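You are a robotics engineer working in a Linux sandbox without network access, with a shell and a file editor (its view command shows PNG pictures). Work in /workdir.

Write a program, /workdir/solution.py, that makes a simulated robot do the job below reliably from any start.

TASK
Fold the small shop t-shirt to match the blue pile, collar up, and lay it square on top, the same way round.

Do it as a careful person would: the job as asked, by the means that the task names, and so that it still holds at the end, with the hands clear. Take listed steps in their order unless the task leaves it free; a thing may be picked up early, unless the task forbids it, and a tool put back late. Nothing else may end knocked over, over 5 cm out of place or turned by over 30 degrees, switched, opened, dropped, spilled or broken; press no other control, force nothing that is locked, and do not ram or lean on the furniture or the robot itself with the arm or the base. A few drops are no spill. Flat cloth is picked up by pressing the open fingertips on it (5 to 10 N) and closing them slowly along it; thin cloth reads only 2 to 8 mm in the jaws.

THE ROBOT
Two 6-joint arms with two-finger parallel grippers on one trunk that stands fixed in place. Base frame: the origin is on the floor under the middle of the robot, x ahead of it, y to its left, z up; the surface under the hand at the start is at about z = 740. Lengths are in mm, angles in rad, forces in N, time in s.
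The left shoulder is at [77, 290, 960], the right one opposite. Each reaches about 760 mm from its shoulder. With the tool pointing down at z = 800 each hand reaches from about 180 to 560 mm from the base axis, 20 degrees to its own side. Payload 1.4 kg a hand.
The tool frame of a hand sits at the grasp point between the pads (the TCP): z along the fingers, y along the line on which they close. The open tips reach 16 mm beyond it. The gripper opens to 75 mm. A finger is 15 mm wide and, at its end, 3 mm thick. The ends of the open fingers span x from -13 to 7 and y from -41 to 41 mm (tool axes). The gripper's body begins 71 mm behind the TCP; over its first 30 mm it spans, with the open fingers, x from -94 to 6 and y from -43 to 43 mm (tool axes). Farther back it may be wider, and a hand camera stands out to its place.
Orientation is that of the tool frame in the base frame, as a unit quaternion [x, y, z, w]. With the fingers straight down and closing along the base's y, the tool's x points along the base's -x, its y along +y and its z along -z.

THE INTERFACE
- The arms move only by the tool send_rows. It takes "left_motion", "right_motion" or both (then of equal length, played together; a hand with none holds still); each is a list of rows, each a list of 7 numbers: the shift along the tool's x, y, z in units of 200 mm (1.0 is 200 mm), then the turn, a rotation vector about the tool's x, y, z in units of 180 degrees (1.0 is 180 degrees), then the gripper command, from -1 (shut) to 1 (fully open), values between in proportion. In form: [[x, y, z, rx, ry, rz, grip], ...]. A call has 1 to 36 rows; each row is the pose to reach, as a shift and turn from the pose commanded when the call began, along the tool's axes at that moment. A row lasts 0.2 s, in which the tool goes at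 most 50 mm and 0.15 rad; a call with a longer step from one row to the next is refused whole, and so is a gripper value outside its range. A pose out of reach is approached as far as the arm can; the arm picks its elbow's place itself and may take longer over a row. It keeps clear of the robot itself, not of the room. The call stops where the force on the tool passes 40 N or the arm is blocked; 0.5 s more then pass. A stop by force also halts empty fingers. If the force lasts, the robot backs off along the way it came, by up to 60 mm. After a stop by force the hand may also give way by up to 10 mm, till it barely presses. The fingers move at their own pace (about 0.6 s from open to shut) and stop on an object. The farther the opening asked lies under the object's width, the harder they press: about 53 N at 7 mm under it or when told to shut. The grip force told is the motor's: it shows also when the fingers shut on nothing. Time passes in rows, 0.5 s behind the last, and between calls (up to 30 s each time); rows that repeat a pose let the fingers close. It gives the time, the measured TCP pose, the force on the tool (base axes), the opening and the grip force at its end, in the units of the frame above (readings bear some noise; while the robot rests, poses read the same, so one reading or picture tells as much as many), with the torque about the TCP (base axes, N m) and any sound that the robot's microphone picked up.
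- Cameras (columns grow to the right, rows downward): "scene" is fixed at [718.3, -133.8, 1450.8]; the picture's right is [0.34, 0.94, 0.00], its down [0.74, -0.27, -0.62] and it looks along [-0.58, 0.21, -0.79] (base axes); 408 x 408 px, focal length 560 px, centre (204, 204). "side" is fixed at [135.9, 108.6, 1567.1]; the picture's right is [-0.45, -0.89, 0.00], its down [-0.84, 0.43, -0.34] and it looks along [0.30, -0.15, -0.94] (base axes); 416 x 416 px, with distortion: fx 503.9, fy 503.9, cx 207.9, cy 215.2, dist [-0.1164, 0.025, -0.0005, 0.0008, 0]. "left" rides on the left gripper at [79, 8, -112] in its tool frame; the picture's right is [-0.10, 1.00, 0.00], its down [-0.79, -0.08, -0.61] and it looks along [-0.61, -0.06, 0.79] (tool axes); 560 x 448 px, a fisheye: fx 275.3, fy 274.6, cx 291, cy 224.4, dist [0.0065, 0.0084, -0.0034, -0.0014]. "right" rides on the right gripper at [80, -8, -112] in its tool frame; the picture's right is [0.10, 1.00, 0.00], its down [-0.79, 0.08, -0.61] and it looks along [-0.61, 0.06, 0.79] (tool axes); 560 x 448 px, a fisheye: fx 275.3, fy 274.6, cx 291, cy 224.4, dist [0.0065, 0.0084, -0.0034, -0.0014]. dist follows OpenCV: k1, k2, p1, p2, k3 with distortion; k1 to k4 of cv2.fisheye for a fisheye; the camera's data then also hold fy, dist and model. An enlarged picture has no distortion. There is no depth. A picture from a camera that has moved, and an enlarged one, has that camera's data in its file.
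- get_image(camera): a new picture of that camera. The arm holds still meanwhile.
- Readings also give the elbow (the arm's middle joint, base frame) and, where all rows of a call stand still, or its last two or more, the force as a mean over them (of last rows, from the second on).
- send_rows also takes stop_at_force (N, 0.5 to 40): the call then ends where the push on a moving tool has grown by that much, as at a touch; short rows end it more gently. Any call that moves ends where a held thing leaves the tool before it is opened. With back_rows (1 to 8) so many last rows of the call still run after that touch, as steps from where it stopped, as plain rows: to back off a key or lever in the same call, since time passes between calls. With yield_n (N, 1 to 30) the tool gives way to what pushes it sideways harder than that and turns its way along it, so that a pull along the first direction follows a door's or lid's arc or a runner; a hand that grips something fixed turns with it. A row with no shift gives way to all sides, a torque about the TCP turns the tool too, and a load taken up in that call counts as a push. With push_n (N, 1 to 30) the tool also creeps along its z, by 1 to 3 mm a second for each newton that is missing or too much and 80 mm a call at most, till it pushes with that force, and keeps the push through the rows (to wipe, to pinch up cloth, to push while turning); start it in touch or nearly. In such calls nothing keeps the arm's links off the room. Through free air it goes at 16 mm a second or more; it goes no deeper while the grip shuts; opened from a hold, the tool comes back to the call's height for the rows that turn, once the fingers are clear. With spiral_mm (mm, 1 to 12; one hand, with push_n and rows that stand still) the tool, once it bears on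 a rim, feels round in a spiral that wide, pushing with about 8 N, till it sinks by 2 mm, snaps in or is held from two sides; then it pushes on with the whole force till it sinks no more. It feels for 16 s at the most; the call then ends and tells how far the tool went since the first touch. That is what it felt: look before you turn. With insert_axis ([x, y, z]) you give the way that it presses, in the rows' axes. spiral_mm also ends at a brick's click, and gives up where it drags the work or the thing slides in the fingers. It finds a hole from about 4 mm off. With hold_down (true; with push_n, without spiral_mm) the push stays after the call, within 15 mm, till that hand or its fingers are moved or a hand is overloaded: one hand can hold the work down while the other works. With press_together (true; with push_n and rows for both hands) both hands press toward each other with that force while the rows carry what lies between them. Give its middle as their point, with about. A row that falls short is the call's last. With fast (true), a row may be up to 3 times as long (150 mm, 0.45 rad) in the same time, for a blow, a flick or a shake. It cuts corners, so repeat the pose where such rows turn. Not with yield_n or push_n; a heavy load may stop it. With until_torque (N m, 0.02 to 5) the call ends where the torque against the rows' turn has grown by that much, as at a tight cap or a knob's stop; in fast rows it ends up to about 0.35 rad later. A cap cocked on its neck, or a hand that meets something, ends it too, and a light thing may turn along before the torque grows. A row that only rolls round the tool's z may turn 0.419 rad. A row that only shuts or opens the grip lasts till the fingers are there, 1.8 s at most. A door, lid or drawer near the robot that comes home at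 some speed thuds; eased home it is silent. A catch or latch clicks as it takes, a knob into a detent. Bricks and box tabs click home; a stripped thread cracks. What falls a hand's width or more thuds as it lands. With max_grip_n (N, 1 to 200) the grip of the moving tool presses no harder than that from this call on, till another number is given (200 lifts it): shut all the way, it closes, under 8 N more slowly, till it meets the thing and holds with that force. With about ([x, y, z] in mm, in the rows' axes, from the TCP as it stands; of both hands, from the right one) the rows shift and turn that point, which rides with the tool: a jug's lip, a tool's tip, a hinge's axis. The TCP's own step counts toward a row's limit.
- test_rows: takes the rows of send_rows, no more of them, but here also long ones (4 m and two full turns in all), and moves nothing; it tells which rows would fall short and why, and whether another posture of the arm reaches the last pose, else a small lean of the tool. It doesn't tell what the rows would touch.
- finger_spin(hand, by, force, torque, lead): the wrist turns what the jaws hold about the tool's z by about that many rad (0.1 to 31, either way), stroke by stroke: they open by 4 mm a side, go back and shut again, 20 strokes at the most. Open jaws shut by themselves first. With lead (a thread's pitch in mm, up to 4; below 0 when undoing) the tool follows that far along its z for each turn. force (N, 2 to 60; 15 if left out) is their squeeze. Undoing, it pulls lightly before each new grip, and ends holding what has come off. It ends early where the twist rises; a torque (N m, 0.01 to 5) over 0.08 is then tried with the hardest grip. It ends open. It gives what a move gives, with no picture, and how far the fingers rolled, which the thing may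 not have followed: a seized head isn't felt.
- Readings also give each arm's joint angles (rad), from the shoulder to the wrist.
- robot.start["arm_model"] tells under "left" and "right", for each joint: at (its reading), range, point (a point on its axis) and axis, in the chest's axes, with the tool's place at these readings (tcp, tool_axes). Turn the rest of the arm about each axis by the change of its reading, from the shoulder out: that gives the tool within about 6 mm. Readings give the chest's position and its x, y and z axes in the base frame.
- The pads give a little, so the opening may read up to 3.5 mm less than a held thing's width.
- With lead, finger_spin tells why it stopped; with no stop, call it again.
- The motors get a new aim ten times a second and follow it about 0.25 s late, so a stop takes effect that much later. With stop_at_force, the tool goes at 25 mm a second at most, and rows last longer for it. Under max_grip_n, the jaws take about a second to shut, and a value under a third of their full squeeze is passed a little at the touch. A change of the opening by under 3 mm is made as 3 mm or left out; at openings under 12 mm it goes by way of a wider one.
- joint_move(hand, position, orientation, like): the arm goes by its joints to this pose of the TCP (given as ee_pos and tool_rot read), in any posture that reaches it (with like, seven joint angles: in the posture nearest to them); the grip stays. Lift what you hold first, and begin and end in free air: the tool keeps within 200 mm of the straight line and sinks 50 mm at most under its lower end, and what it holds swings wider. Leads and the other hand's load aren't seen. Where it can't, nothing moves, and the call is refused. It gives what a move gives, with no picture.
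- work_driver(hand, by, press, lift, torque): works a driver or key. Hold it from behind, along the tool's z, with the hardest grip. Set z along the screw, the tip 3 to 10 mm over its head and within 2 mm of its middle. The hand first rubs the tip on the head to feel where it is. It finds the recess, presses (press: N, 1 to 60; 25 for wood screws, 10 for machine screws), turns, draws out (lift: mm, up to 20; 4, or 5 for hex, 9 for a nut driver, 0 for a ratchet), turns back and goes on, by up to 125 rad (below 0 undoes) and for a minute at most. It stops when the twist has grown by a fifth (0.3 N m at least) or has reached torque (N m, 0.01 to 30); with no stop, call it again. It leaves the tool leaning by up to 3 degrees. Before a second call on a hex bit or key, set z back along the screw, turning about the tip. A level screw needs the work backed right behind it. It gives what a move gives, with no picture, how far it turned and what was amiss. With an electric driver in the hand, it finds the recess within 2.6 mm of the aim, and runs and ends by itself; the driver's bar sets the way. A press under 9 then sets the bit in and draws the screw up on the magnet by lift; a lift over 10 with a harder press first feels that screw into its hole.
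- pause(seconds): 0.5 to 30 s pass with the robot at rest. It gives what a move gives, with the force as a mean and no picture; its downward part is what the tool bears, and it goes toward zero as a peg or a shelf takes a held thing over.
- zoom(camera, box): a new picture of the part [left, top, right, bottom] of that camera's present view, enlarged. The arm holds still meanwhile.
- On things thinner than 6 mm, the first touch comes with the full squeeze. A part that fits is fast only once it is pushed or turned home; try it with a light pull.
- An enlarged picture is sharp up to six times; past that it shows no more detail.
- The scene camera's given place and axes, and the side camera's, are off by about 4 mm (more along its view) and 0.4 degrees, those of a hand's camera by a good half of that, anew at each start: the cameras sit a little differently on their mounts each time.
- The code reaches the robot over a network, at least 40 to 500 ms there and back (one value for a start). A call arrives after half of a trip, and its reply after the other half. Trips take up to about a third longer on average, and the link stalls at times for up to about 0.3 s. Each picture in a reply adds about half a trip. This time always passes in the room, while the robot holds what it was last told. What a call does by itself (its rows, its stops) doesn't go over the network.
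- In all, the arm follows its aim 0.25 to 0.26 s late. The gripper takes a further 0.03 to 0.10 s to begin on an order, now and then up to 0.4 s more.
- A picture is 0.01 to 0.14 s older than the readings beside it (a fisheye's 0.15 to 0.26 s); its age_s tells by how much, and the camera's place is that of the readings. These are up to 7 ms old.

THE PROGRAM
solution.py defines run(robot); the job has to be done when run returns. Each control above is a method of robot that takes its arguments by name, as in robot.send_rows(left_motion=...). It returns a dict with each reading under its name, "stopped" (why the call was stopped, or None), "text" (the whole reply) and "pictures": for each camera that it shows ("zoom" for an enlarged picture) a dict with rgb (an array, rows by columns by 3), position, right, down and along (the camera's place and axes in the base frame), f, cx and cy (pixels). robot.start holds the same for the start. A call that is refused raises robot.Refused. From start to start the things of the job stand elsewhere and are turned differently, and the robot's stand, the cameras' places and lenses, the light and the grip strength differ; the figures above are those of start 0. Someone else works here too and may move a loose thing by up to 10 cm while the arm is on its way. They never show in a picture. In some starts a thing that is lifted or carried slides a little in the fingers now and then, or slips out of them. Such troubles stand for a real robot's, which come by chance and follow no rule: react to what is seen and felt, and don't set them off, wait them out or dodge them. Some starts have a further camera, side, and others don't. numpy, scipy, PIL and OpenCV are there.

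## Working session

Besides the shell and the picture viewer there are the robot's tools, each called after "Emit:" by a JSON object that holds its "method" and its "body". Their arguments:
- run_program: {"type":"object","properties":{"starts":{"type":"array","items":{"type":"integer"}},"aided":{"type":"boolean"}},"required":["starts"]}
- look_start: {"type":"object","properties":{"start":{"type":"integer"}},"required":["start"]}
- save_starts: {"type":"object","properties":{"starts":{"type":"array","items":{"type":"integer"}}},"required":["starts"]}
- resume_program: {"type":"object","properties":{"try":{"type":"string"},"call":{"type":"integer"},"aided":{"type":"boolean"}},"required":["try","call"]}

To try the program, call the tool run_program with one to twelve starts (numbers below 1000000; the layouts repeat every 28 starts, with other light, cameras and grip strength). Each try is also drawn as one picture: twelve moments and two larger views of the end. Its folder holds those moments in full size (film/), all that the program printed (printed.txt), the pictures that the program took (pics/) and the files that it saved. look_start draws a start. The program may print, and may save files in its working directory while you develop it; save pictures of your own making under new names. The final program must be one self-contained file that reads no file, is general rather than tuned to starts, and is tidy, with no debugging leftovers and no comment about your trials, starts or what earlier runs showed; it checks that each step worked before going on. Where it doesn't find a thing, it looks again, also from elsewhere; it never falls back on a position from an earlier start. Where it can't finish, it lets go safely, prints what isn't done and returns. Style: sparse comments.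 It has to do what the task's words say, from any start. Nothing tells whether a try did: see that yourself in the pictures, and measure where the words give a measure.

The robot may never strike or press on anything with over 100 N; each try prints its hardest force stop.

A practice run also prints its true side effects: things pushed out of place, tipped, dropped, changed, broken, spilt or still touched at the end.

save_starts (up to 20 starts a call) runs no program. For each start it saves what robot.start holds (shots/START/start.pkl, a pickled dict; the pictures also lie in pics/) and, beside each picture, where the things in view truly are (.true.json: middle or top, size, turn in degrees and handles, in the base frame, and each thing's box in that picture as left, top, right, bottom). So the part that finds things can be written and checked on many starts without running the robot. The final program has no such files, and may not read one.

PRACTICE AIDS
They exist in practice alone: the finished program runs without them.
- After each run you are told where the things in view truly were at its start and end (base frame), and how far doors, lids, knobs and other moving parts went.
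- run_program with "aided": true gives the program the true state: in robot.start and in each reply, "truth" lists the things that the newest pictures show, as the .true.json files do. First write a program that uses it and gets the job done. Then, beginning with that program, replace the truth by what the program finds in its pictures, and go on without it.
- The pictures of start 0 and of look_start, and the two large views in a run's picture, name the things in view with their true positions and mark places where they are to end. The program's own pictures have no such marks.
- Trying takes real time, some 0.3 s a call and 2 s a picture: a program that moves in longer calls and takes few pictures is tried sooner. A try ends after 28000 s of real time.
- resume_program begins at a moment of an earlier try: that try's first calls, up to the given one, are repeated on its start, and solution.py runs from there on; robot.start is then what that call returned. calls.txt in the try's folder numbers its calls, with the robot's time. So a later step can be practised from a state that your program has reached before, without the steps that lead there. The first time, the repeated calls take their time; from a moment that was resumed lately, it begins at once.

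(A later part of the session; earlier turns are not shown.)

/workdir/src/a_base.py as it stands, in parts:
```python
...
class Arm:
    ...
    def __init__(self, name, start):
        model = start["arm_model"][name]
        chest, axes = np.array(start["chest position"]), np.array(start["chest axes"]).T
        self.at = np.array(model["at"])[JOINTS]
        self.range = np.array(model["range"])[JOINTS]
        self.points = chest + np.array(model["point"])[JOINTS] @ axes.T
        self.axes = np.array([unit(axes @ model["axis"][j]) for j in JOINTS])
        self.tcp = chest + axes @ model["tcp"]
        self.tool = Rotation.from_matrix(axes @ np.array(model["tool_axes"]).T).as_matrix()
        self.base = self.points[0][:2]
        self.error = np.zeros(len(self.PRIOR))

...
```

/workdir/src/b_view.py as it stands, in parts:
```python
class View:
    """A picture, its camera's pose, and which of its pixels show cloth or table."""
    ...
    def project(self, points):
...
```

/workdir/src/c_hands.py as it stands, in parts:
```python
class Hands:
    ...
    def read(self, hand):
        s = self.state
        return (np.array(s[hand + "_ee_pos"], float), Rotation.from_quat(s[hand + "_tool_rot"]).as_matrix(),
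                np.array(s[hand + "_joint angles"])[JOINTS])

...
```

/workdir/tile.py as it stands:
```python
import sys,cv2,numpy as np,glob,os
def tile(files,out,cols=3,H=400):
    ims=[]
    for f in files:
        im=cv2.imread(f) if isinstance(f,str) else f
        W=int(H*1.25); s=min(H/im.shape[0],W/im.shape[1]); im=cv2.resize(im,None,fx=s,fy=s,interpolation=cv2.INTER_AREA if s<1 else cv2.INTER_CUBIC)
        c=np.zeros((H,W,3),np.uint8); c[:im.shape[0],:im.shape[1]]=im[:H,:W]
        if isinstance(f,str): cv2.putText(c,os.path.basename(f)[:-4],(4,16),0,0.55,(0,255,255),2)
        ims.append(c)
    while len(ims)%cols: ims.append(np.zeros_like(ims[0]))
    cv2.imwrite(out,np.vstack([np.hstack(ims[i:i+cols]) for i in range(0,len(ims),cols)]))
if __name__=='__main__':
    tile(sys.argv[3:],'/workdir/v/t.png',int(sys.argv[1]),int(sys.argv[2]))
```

```bash
cd /workdir; ls runs | tail -5; d=$(ls -d runs/*_start29 | tail -1); cat $d/log.txt | cut -c1-200; python3 tile.py 5 280 $(ls $d/s*.jpg)
```

```text
009_start169
009_start197
009_start253
009_start29
009_start309
variant 0 /workdir/runs/009_start29
shirt [239.2 -11.7] -3.185731226712652 [ -0.  182.3 294.9 182.6 279.7 220.3 383.2 285.  451.8 168.8 489.8  70.3 502.7  56.5 489.8  35.1 484.7  -0. ]
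  !! 13 stopped in row 8 (right hand): the arm was blocked (upper arm on the other arm); the commanded pose is now the measured one
  >> 13 ['the left forearm leant on something, up to 11 N', 'stops so far: 1']
  >> 14 ['the left forearm leant on something, up to 9 N', 'stops so far: 1']
  !! 15 stopped in row 1 (right hand): the arm was blocked; the commanded pose is now the measured one
  >> 15 ['the left forearm leant on something, up to 14 N', 'stops so far: 2']
hover #15 t=17.2/16 right tip=[ 570.8 -284.5  758. ] err=[-9.  -3.4  2. ] rerr=[ 0.5  3.9 -0.3] F=[ 5.4  0.4 -1.3] w=37.0
hover #15 t=17.2/16 left tip=[ 255.9 -181.5  767.1] err=[ 4.1 -0.8 11.1] rerr=[-0.9 -0.7  4.2] F=[ 0.8 -0.1 -1.4] w=37.0
  >> 16 ['stops so far: 2']
pressed #16 t=19.5/18 right tip=[ 573.4 -285.1  741.3] err=[ -6.3  -4.  -14.7] rerr=[ 0.5  3.  -0.3] F=[ 4.1 -0.2  0.8] w=37.0
  >> 18 ['stops so far: 2']
closed #18 t=21.9/24 right tip=[ 577.9 -285.   738.4] err=[ -1.9  -3.9 -17.6] rerr=[ 0.6  2.1 -0.3] F=[ 1.8 -0.2  1. ] w=0.0
  >> 20 ['stops so far: 2']
pressed #20 t=24.6/36 left tip=[ 258.8 -188.2  764.4] err=[ 7.  -7.5  8.4] rerr=[-2.6 -1.2  4.2] F=[-0.6  0.7  2. ] w=37.0
  >> 22 ['stops so far: 2']
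closed #22 t=27.0/46 left tip=[ 259.1 -189.7  751.9] err=[ 7.3 -9.  -4.1] rerr=[-2.8 -1.5  4.2] F=[ 0.2 -0.2  2.7] w=0.0
  >> 24 ['stops so far: 2']
carried #24 t=31.1/55 right tip=[ 598.8 -105.9  855.5] err=[  4.  -96.4 101.5] rerr=[-0.7  7.3 -9.5] F=[-0.5 -0.6 -0.3] w=0.0
carried #24 t=31.1/55 left tip=[244.4 -99.2 776.9] err=[-14.  -36.4  22.9] rerr=[-3.8  1.7  0.1] F=[ 2.1 -5.5 -2.1] w=0.0
  >> 28 ['the right upper arm leant on something, up to 6 N', 'stops so far: 2']
  !! 31 stopped in row 1 (left hand): the arm was blocked (forearm on the other arm); the commanded pose is now the measured one
  >> 31 ['the right upper arm leant on something, up to 10 N', 'stops so far: 3']
  >> 34 ['stops so far: 3']
  >> 35 ['stops so far: 3']
  !! 36 stopped in row 1 (left hand): the arm was blocked (arm near the other arm); the commanded pose is now the measured one
  >> 36 ['stops so far: 4']
  >> 37 ['stops so far: 4']
hover #37 t=40.5/66 left tip=[411.9  82.1 791.6] err=[-195.7 -136.1   35.6] rerr=[  8.3  12.1 -51.7] F=[-3.8  3.7  0.7] w=36.0
hover #37 t=40.5/66 right tip=[501.1 -76.2 866.2] err=[ 230.6 -231.   110.2] rerr=[  3.7  -3.7 -58.8] F=[3.  1.6 0.8] w=36.0
  >> 38 ['stops so far: 4']
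pressed #38 t=42.8/68 left tip=[415.2  82.8 771. ] err=[-192.3 -135.3   15. ] rerr=[  8.4  12.4 -52.3] F=[-0.3  0.   2.2] w=36.0
  >> 40 ['stops so far: 4']
closed #40 t=44.9/70 left tip=[416.3  82.  765.9] err=[-191.3 -136.2    9.9] rerr=[  8.5  12.3 -52.4] F=[ 0.3 -0.2  1.3] w=0.0
  >> 42 ['stops so far: 4']
pressed #42 t=47.5/72 right tip=[499.9 -75.4 847.3] err=[ 229.4 -230.2   91.3] rerr=[  4.3  -4.  -58.8] F=[2.1 0.5 1.2] w=36.0
  >> 44 ['stops so far: 4']
closed #44 t=49.6/74 right tip=[500.9 -74.6 844.7] err=[ 230.4 -229.4   88.7] rerr=[  4.6  -4.2 -58.8] F=[1.4 0.6 1.1] w=0.0
  >> 46 ['stops so far: 4']
carried #46 t=50.9/77 left tip=[424.7  93.3 764.5] err=[-167.7  146.7   10.5] rerr=[ 23.6  25.  -24.5] F=[-1.7  1.   1.4] w=0.0
carried #46 t=50.9/77 right tip=[494.4 -71.8 837.5] err=[ 230.5 -108.8   83.5] rerr=[ 17.3 -12.3 -57.3] F=[2.2 0.  0.8] w=0.0
  !! 50 stopped in row 2 (left hand): the arm was blocked (arm near the other arm); the commanded pose is now the measured one
  >> 50 ['stops so far: 5']
  !! 53 stopped in row 1 (left hand): the arm was blocked (arm near the other arm); the commanded pose is now the measured one
  >> 53 ['stops so far: 6']
```

View /workdir/v/t.png

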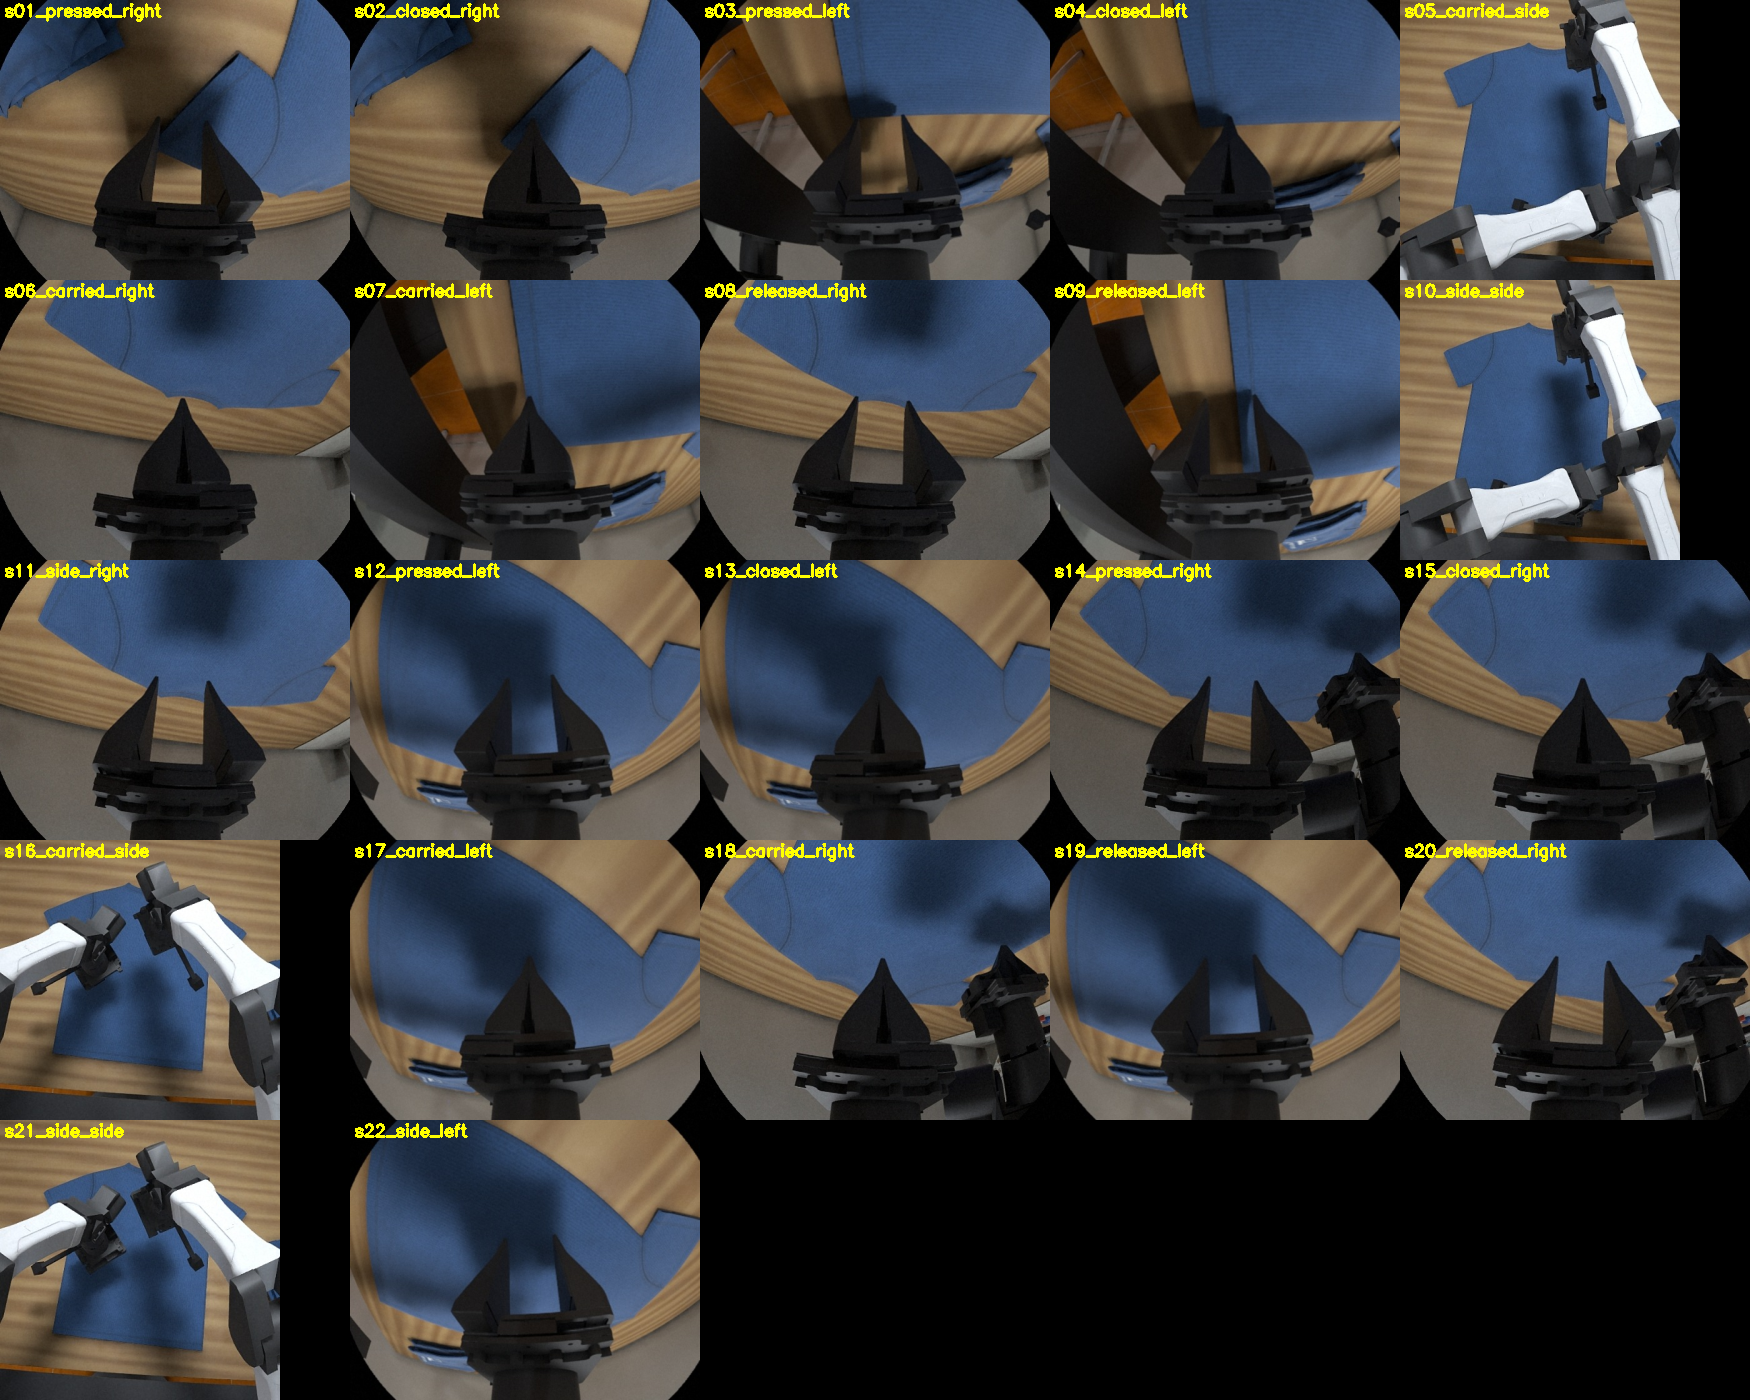

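```bash
cd /workdir; d=runs/009_start253; cat $d/log.txt | cut -c1-170 | tail -n +3; python3 tile.py 5 280 $(ls $d/s*.jpg); for s in 197 309; do grep -E "pressed|closed" runs/009_start$s/log.txt | cut -c1-170; done
```

```text
hover #14 t=12.1/14 right tip=[ 259.4 -175.4  752.3] err=[ 3.3  2.1 -3.7] rerr=[-0.3 -0.4  0.2] F=[-0.9 -2.1  0.4] w=35.9
pressed #15 t=14.2/19 right tip=[ 258.5 -175.7  741.9] err=[  2.4   1.8 -14.1] rerr=[-0.6  0.2  0.1] F=[-2.3 -3.3  9. ] w=35.6
closed #17 t=16.2/29 right tip=[ 258.  -169.9  741.6] err=[  1.9   7.6 -14.4] rerr=[ 0.9  0.8 -0.3] F=[-1.9 -2.5  8.7] w=3.5
carried #19 t=18.7/43 right tip=[264.  -72.1 757.1] err=[ 1.8 -4.5  3.1] rerr=[-0.8 -0.1  0.1] F=[-2.5 -2.5  0.5] w=3.3
hover #27 t=26.2/58 right tip=[ 589.7 -276.2  759.1] err=[8.7 1.5 3.1] rerr=[ 0.8 -1.8  0. ] F=[-6.7  0.1  1.2] w=37.4
pressed #28 t=28.5/62 right tip=[ 589.6 -277.2  740. ] err=[  8.6   0.5 -16. ] rerr=[ 0.8 -1.3 -0. ] F=[0.1 1.4 1.6] w=34.3
closed #30 t=31.0/73 right tip=[ 590.6 -276.9  737.4] err=[  9.5   0.8 -18.6] rerr=[ 0.9 -1.5  0.1] F=[-3.6  0.1  6.7] w=1.1
carried #32 t=36.1/97 right tip=[601.8  -9.7 754.6] err=[ 5.7 -3.6  0.6] rerr=[ 0.9  0.4 -1.1] F=[-0.1 -0.2  2.1] w=1.1
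hover #43 t=46.5/119 left tip=[277.  157.1 752.9] err=[ 2.2 -0.9 -3.1] rerr=[ 0.3 -0.4 -0.3] F=[0.1 1.1 0.5] w=37.0
pressed #44 t=48.7/128 left tip=[279.1 155.7 746.1] err=[ 4.4 -2.3 -9.9] rerr=[-0.1 -0.9 -0.1] F=[-0.2  2.2  9.5] w=37.0
closed #46 t=55.3/159 left tip=[277.5 147.4 746.4] err=[  2.8 -10.6  -9.6] rerr=[-2.1 -0.2  0.4] F=[-2.1  1.2  8.5] w=2.2
carried #48 t=57.6/171 left tip=[268.2  52.7 757.4] err=[-0.5  4.5  3.4] rerr=[ 0.5 -0.2 -0.3] F=[-3.2  2.4  1.9] w=2.2
hover #56 t=65.0/190 left tip=[617.5 222.  758.9] err=[8.7 0.5 2.9] rerr=[-0.  -1.1  0.2] F=[-8.8  1.4  1. ] w=37.2
pressed #57 t=67.1/196 left tip=[616.  222.9 747.8] err=[ 7.2  1.4 -8.2] rerr=[ 0.1 -0.6  0.2] F=[-5.7  1.4  4.4] w=37.2
closed #59 t=78.5/239 left tip=[621.9 219.8 747.3] err=[13.1 -1.7 -8.7] rerr=[-0.9 -1.9 -0.2] F=[-5.6 -0.3  8.6] w=2.0
carried #61 t=83.6/259 left tip=[604.  -49.8 758.9] err=[10.3  0.2  4.9] rerr=[-1.2 -1.1  0.9] F=[ 0.8 -0.4  3. ] w=1.8
pressed #15 t=14.2/16 right tip=[ 593.3 -276.4  742.1] err=[  9.1   0.7 -13.9] rerr=[ 0.8 -1.3  0.3] F=[-0.2 -0.6  1.4] w=34.3
closed #17 t=17.9/34 right tip=[ 591.3 -277.7  733.5] err=[  7.   -0.7 -22.5] rerr=[ 0.6 -0.9  0.2] F=[ 3.  -1.3  7.5] w=0.0
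pressed #28 t=32.2/58 right tip=[ 258.8 -178.8  741.2] err=[ -0.2  -0.5 -14.8] rerr=[-0.  -0.8  0.6] F=[-0.2 -0.8  6.2] w=37.1
closed #30 t=39.0/89 right tip=[ 258.1 -172.7  740.7] err=[ -0.8   5.6 -15.3] rerr=[ 1.7 -0.5 -0.2] F=[-0.7  0.4  8.4] w=3.7
pressed #43 t=52.6/129 left tip=[617.3 220.9 744.1] err=[  7.4  -1.4 -11.9] rerr=[-0.7 -1.  -0.6] F=[-4.6  0.7  5.2] w=36.0
closed #45 t=59.3/163 left tip=[621.2 218.3 743.7] err=[ 11.3  -4.1 -12.3] rerr=[-1.1 -1.8 -0.5] F=[-8.   0.8  8.2] w=2.7
pressed #56 t=73.6/205 left tip=[280.1 155.4 742.9] err=[  4.   -2.  -13.1] rerr=[ 0.4 -0.4 -0.8] F=[-1.3  1.5  4.5] w=36.7
closed #58 t=75.7/207 left tip=[281.  154.9 742.5] err=[  4.9  -2.4 -13.5] rerr=[ 0.3 -0.7 -0.7] F=[-1.3  2.   6.6] w=0.0
pressed #15 t=14.4/17 right tip=[ 433.3 -185.3  741. ] err=[  3.    1.3 -15. ] rerr=[ 0.6 -1.2  0.1] F=[-1.  -1.   6.6] w=37.0
closed #17 t=17.1/31 right tip=[ 434.2 -176.6  740.7] err=[  4.   10.  -15.3] rerr=[ 2.3 -1.5 -0. ] F=[-3.2 -0.8  8. ] w=3.0
pressed #28 t=29.0/64 right tip=[ 575.6 -277.4  739.3] err=[ -5.   -0.5 -16.7] rerr=[-0.2  0.3 -0.5] F=[ 5.8 -0.2  6.6] w=37.0
closed #30 t=30.7/66 right tip=[ 578.3 -277.5  739.2] err=[ -2.3  -0.6 -16.8] rerr=[-0.1 -0.6 -0.5] F=[-2.9 -0.1  4.9] w=0.0
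pressed #44 t=46.6/95 left tip=[448.9 147.7 744.2] err=[  0.4  -1.2 -11.8] rerr=[ 1.7 -0.3  0.7] F=[-6.4  1.1  6.9] w=37.0
closed #46 t=53.5/131 left tip=[450.6 143.1 743.2] err=[  2.1  -5.8 -12.8] rerr=[ 0.4 -0.3  0.5] F=[-4.9  0.   8.3] w=2.9
pressed #57 t=64.2/182 left tip=[614.2 220.5 747.2] err=[ 6.5 -1.9 -8.8] rerr=[-0.3 -1.7  0.1] F=[-2.7  0.2  5.8] w=36.6
closed #59 t=66.4/193 left tip=[617.5 217.9 746.8] err=[ 9.9 -4.5 -9.2] rerr=[-1.  -2.5 -0.1] F=[0.4 0.  8.1] w=2.7
```

View /workdir/v/t.png

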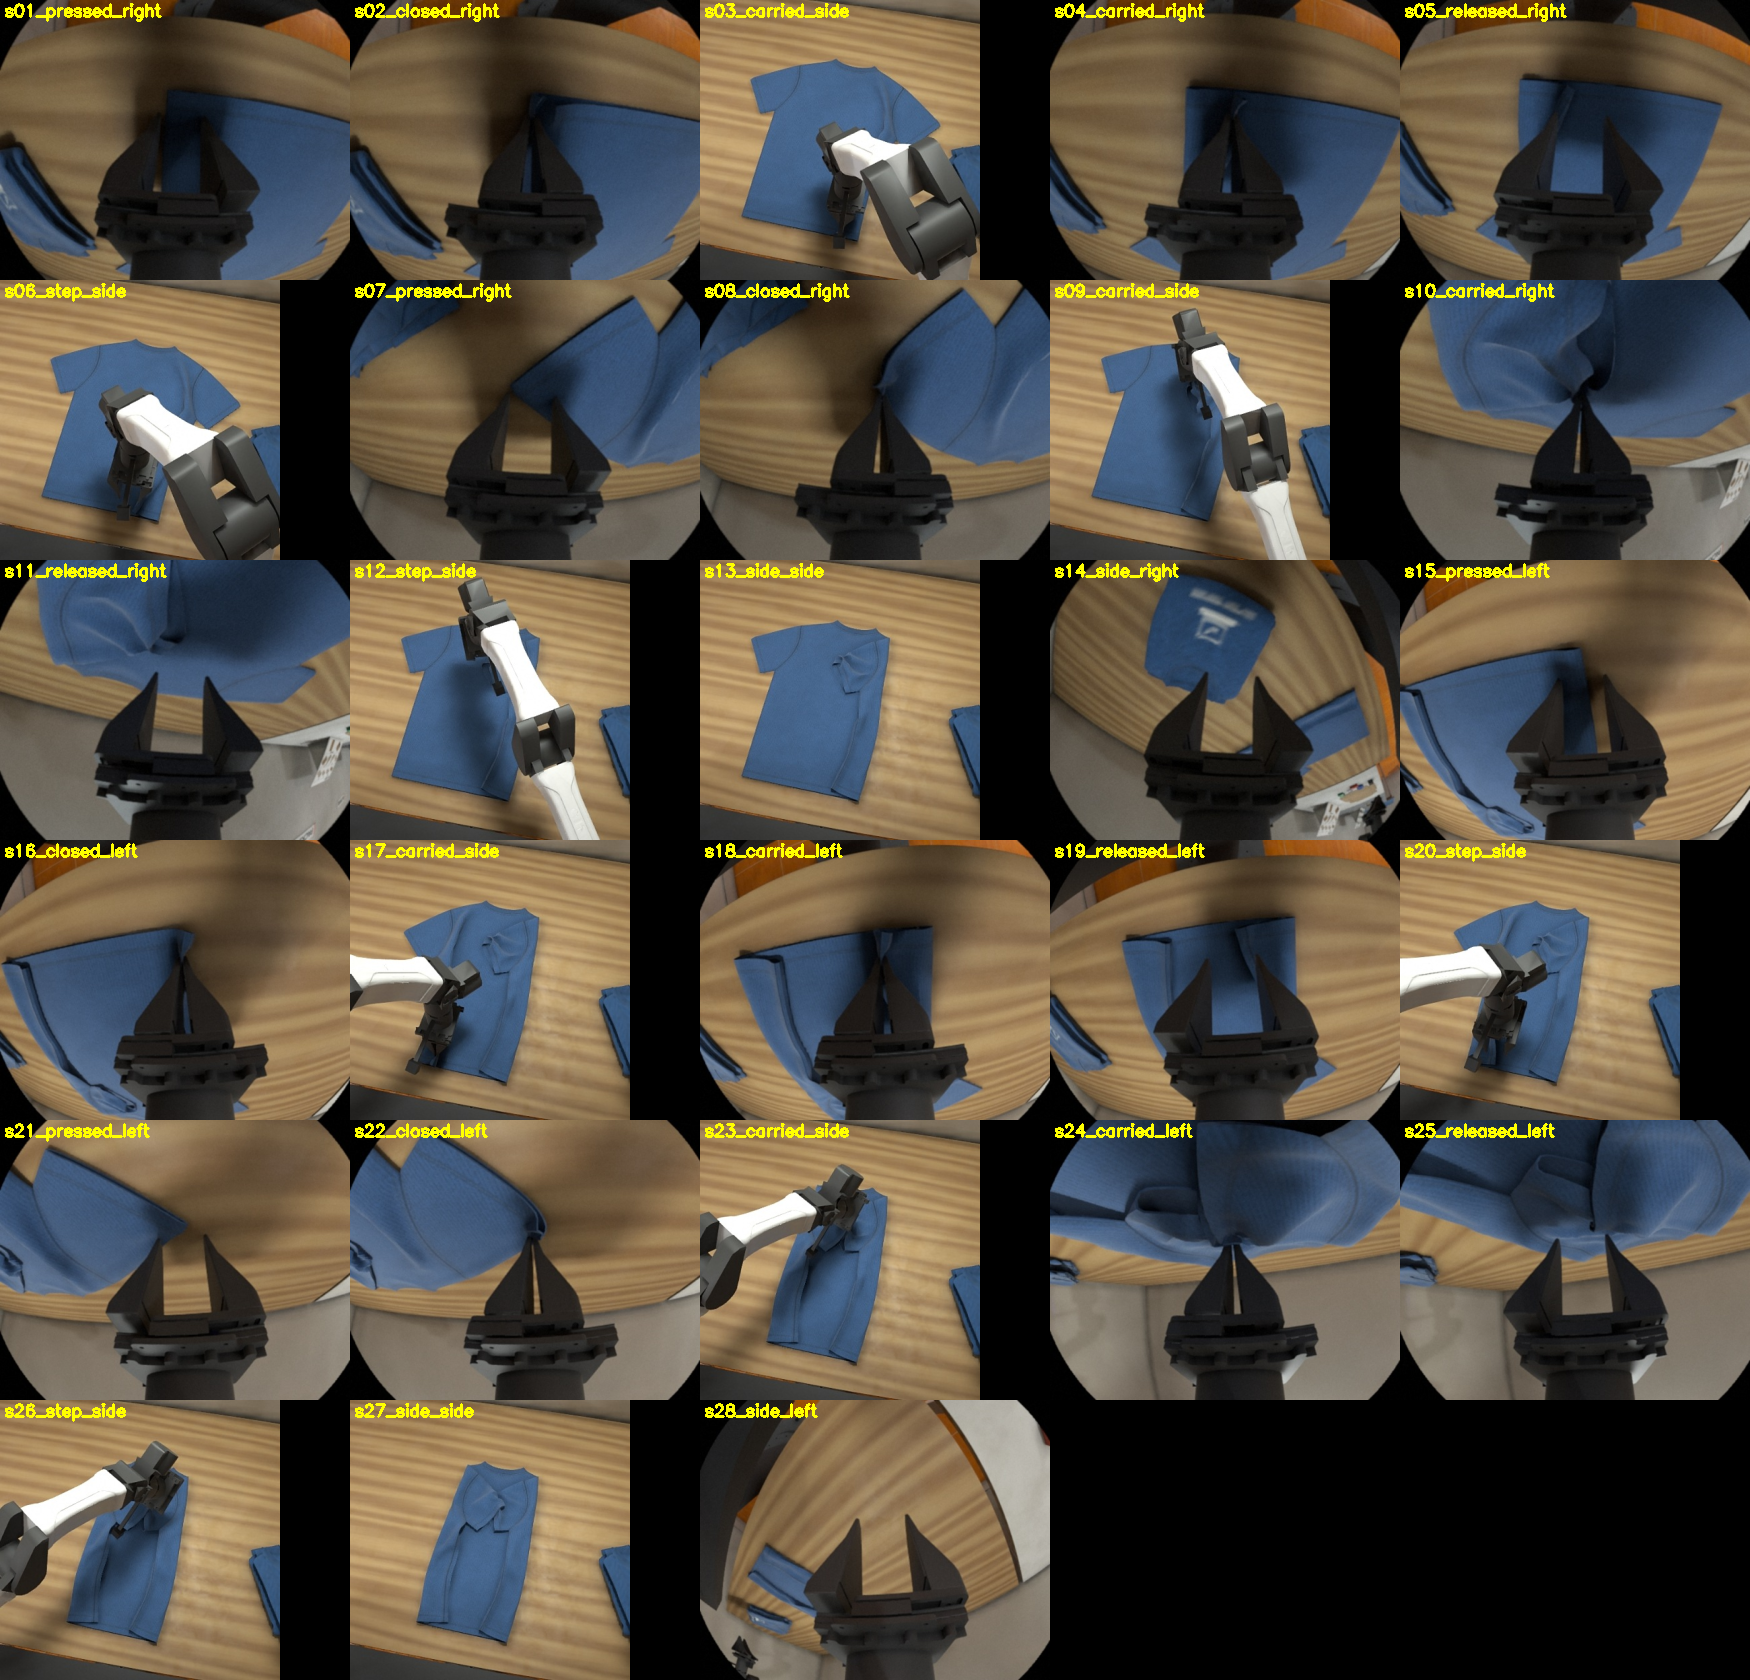

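```bash
cd /workdir; cat > ov.py <<'E'
import pickle,sys,glob,os
exec(open('/workdir/src/a_base.py').read()+open('/workdir/src/b_view.py').read())
from tile import tile
def load(r):
    v=View(r['picture']); v.position,v.axes=r['position'],r['axes']; return v
def orth(v,z=748,box=(150,800,-300,300),res=1.25,grid=True):
    X,Y=np.meshgrid(np.arange(box[1],box[0],-res),np.arange(box[3],box[2],-res),indexing='ij')
    u,w=v.project(np.dstack([X,Y,np.full(X.shape,z)]))
    im=cv2.remap(v.picture['rgb'],np.float32(u-.5),np.float32(w-.5),cv2.INTER_CUBIC)[:,:,::-1].copy()
    im=np.uint8(np.clip(im*(110/max(np.mean(im[im.sum(2)>0]),1)),0,255))
    if grid:
      for x in range(-900,1000,50):
        for y in range(-900,1000,50):
            cv2.circle(im,(int((box[3]-y)/res),int((box[1]-x)/res)),2 if x%100==0 and y%100==0 else 1,(0,255,255) if y else (0,0,255),-1)
    return im
if __name__=='__main__':
    # ov.py cols H z x0,x1,y0,y1 run:index ...
    ims=[]; box=eval(sys.argv[4])
    for a in sys.argv[5:]:
        d,ks=a.split(':'); R=pickle.load(open(glob.glob(f'/workdir/runs/{d}')[-1]+'/rec.pkl','rb'))
        for k in ks.split(','):
            r=R[int(k)-1 if int(k)>0 else int(k)]; im=orth(load(r),float(sys.argv[3]),box,(box[1]-box[0])/int(sys.argv[2])); cv2.putText(im,f"{d[-8:]} {k} {r['tag']} {r['cam']}",(4,16),0,.5,(255,255,255),1); ims.append(im)
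    c=int(sys.argv[1])
    while len(ims)%c: ims.append(ims[0]*0)
    cv2.imwrite('/workdir/v/t.png',np.vstack([np.hstack(ims[i:i+c]) for i in range(0,len(ims),c)]))
E
python3 ov.py 3 560 748 200,780,-300,260 009_start253:6,13,27; cp v/t.png v/a.png; python3 tile.py 6 220 runs/009_start197/s0[12]* runs/009_start197/s2[12]* runs/009_start309/s0[78]*; python3 -c "
import cv2,numpy as np
a=cv2.imread('v/a.png');b=cv2.imread('v/t.png');b=cv2.resize(b,(a.shape[1],b.shape[0]));cv2.imwrite('v/t.png',np.vstack([a,b]))"
```

```text
(no output)
```

View /workdir/v/t.png

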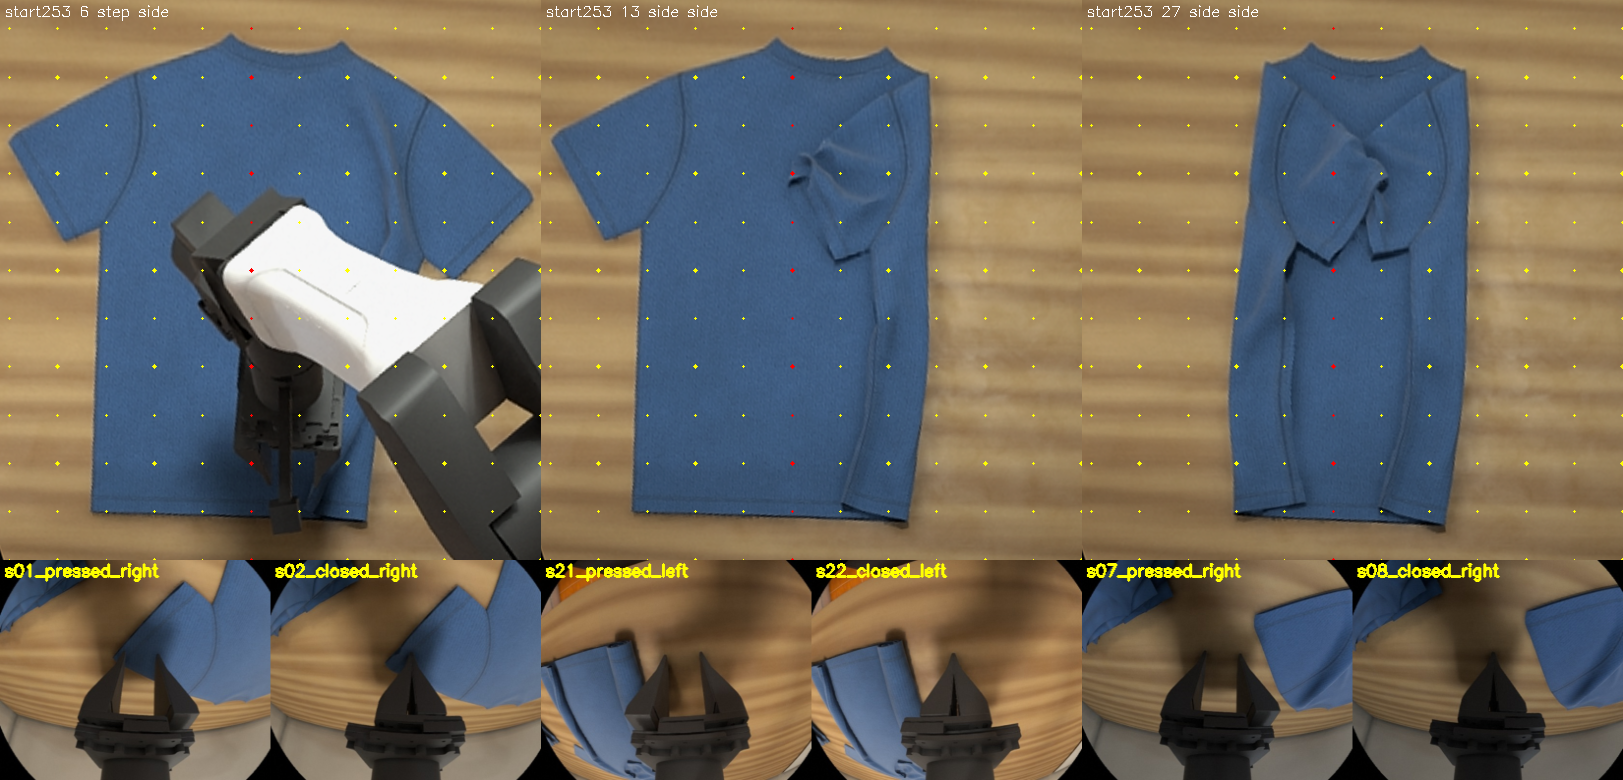

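```bash
cd /workdir; ls; ls src runs; cat build.py; cat src/a_base.py
```

```text
beam.py
build.py
cal1.pkl
cal1.py
cal2.py
cam.py
e1.py
e2.py
e3.py
kin.py
lib0.py
mont.py
o1.py
ov.py
pics
runs
shots
solution.py
src
start0
stiff.py
survey.py
tcal.py
tile.py
tpl.py
v
runs:
002_start1
005_start1
006_start1
007_start1
007_start4
007_start7
009_start169
009_start197
009_start253
009_start29
009_start309

src:
a_base.py
b_view.py
c_hands.py
dbg.py
e4.py
x_common.py
import sys,pickle,os
# usage: build.py exp start1 start2 ...
src=''.join(open(f'src/{f}.py').read() for f in ['a_base','b_view','c_hands','dbg','x_common'])
keys={}
for i,s in enumerate(sys.argv[2:]):
    d=pickle.load(open(f'shots/{s}/start.pkl','rb')); keys[round(float(d['pictures']['scene']['position'][0]),1)]=i
assert len(keys)==len(sys.argv[2:])
open('solution.py','w').write(src+f'\nKEYS={keys}\n'+open(f'src/{sys.argv[1]}.py').read())
"""Fold a t-shirt that lies face down and lay it square on the pile of folded ones."""
import cv2
import numpy as np
from scipy.spatial.transform import Rotation

HANDS = ("left", "right")
SIDE = {"left": 1, "right": -1}
TABLE = 740.0
CLOTH = TABLE + 2
UP = np.array([0.0, 0.0, 1.0])
TIP = np.array([-2.0, 0.0, 16.0])
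JOINTS = [0, 1, 3, 4, 5, 6]


class Failed(Exception):
    pass


def turn(vector):
    return cv2.Rodrigues(np.asarray(vector, float))[0]


def turn_between(a, b):
    return Rotation.from_matrix(b @ a.T).as_rotvec()


def skew(v):
    return np.array([[0, -v[2], v[1]], [v[2], 0, -v[0]], [-v[1], v[0], 0]])


def unit(v):
    return np.asarray(v, float) / (np.linalg.norm(v) + 1e-12)


def heading(v):
    return np.degrees(np.arctan2(v[1], v[0]))


def wrap(angle, period=360):
    return (angle + period / 2) % period - period / 2


def spin(angle):
    c, s = np.cos(np.radians(angle)), np.sin(np.radians(angle))
    return np.array([[c, -s], [s, c]])


def at_height(p, z):
    return np.array([p[0], p[1], z], float)


def attitude(yaw, tilt=0.0, roll=0.0):
    """Fingers down, tilted toward the heading yaw; unrolled, they close across that heading."""
    return Rotation.from_euler("ZYZ", [yaw, -tilt, roll], degrees=True).as_matrix() @ np.diag([-1.0, 1, -1])


class Frame:
    """A place on the table: u runs toward the collar, v to the left of it."""

    def __init__(self, origin, angle):
        self.origin, self.angle = np.array(origin[:2], float), float(angle)

    def __call__(self, u, v, z=CLOTH):
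        return at_height(self.origin + spin(self.angle) @ [u, v], z)

    def local(self, points):
        return (np.asarray(points)[..., :2] - self.origin) @ spin(self.angle)


class Arm:
    """Kinematics, and a linear model of how the true hand differs from the one that is read."""

    # joint offsets, tool mount, sag of the pitch joints, base mount
    PRIOR = np.array([0.008, 0.012, 0.025, 0.05, 0.035, 0.05] + [0.03] * 3 + [3] * 3 + [0.02] * 3 + [0.005] * 3 + [5] * 3)

    def __init__(self, name, start):
        model = start["arm_model"][name]
        chest, axes = np.array(start["chest position"]), np.array(start["chest axes"]).T
        self.at = np.array(model["at"])[JOINTS]
        self.range = np.array(model["range"])[JOINTS]
        self.points = chest + np.array(model["point"])[JOINTS] @ axes.T
        self.axes = np.array([unit(axes @ model["axis"][j]) for j in JOINTS])
        self.tcp = chest + axes @ model["tcp"]
        self.tool = Rotation.from_matrix(axes @ np.array(model["tool_axes"]).T).as_matrix()
        self.base = self.points[0][:2]
        self.error = np.zeros(len(self.PRIOR))

    def forward(self, q):
        R, t, points, axes = np.eye(3), np.zeros(3), [], []
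        for point, axis, angle in zip(self.points, self.axes, q - self.at):
            points.append(R @ point + t)
            axes.append(R @ axis)
            step = turn(axis * angle)
            t, R = t + R @ (point - step @ point), R @ step
        P, points, axes = R @ self.tcp + t, np.array(points), np.array(axes)
        return P, R @ self.tool, np.vstack([axes.T, np.cross(axes, P - points).T]), points

    def inverse(self, P, R):
        """Joint angles for a pose of the TCP, and the miss that remains."""
        q = self.at.copy()
        weight = np.array([200.0] * 3 + [1] * 3)
        for _ in range(40):
            p, r, J, _ = self.forward(q)
            miss = np.r_[turn_between(r, R), P - p] * weight
            if np.linalg.norm(miss) < 0.5:
                break
            J = J * weight[:, None]
            step = np.linalg.solve(J.T @ J + 100 * np.eye(6), J.T @ miss)
            q = np.clip(q + step * min(1, 0.5 / np.abs(step).max()), self.range[:, 0] + 0.03, self.range[:, 1] - 0.03)
        return q, np.linalg.norm(miss)

    def basis(self, q):
        """The turn and shift at the TCP that each error term causes."""
        P, R, J, points = self.forward(q)
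        outward = unit(at_height(points[3] - points[0], 0))
        masses = [(points[2], 0.8), (points[3], 0.7), ((P + points[4]) / 2, 1.0)]
        load = [sum(m * (p - points[k + 1]) @ outward for p, m in masses[k:]) / 1000 for k in range(3)]
        mount = np.eye(6)
        mount[3:, :3] = -skew(P - points[0])
        return np.hstack([J, np.kron(np.eye(2), R), J[:, 1:4] * load, mount])

    def true_tip(self, P, R, q):
        twist = self.basis(q) @ self.error
        R = turn(twist[:3]) @ R
        return P + twist[3:] + R @ TIP, R

    def aim_for(self, tip, R):
        P = tip - R @ TIP
        twist = self.basis(self.inverse(P, R)[0]) @ self.error
        return P - twist[3:], turn(-twist[:3]) @ R

    def reaches(self, tip, R):
        return self.inverse(*self.aim_for(tip, R))[1] < 2

    def bearing(self, p):
        return heading(p[:2] - self.base)

    def distance(self, p):
        return np.linalg.norm(p[:2] - self.base)
```

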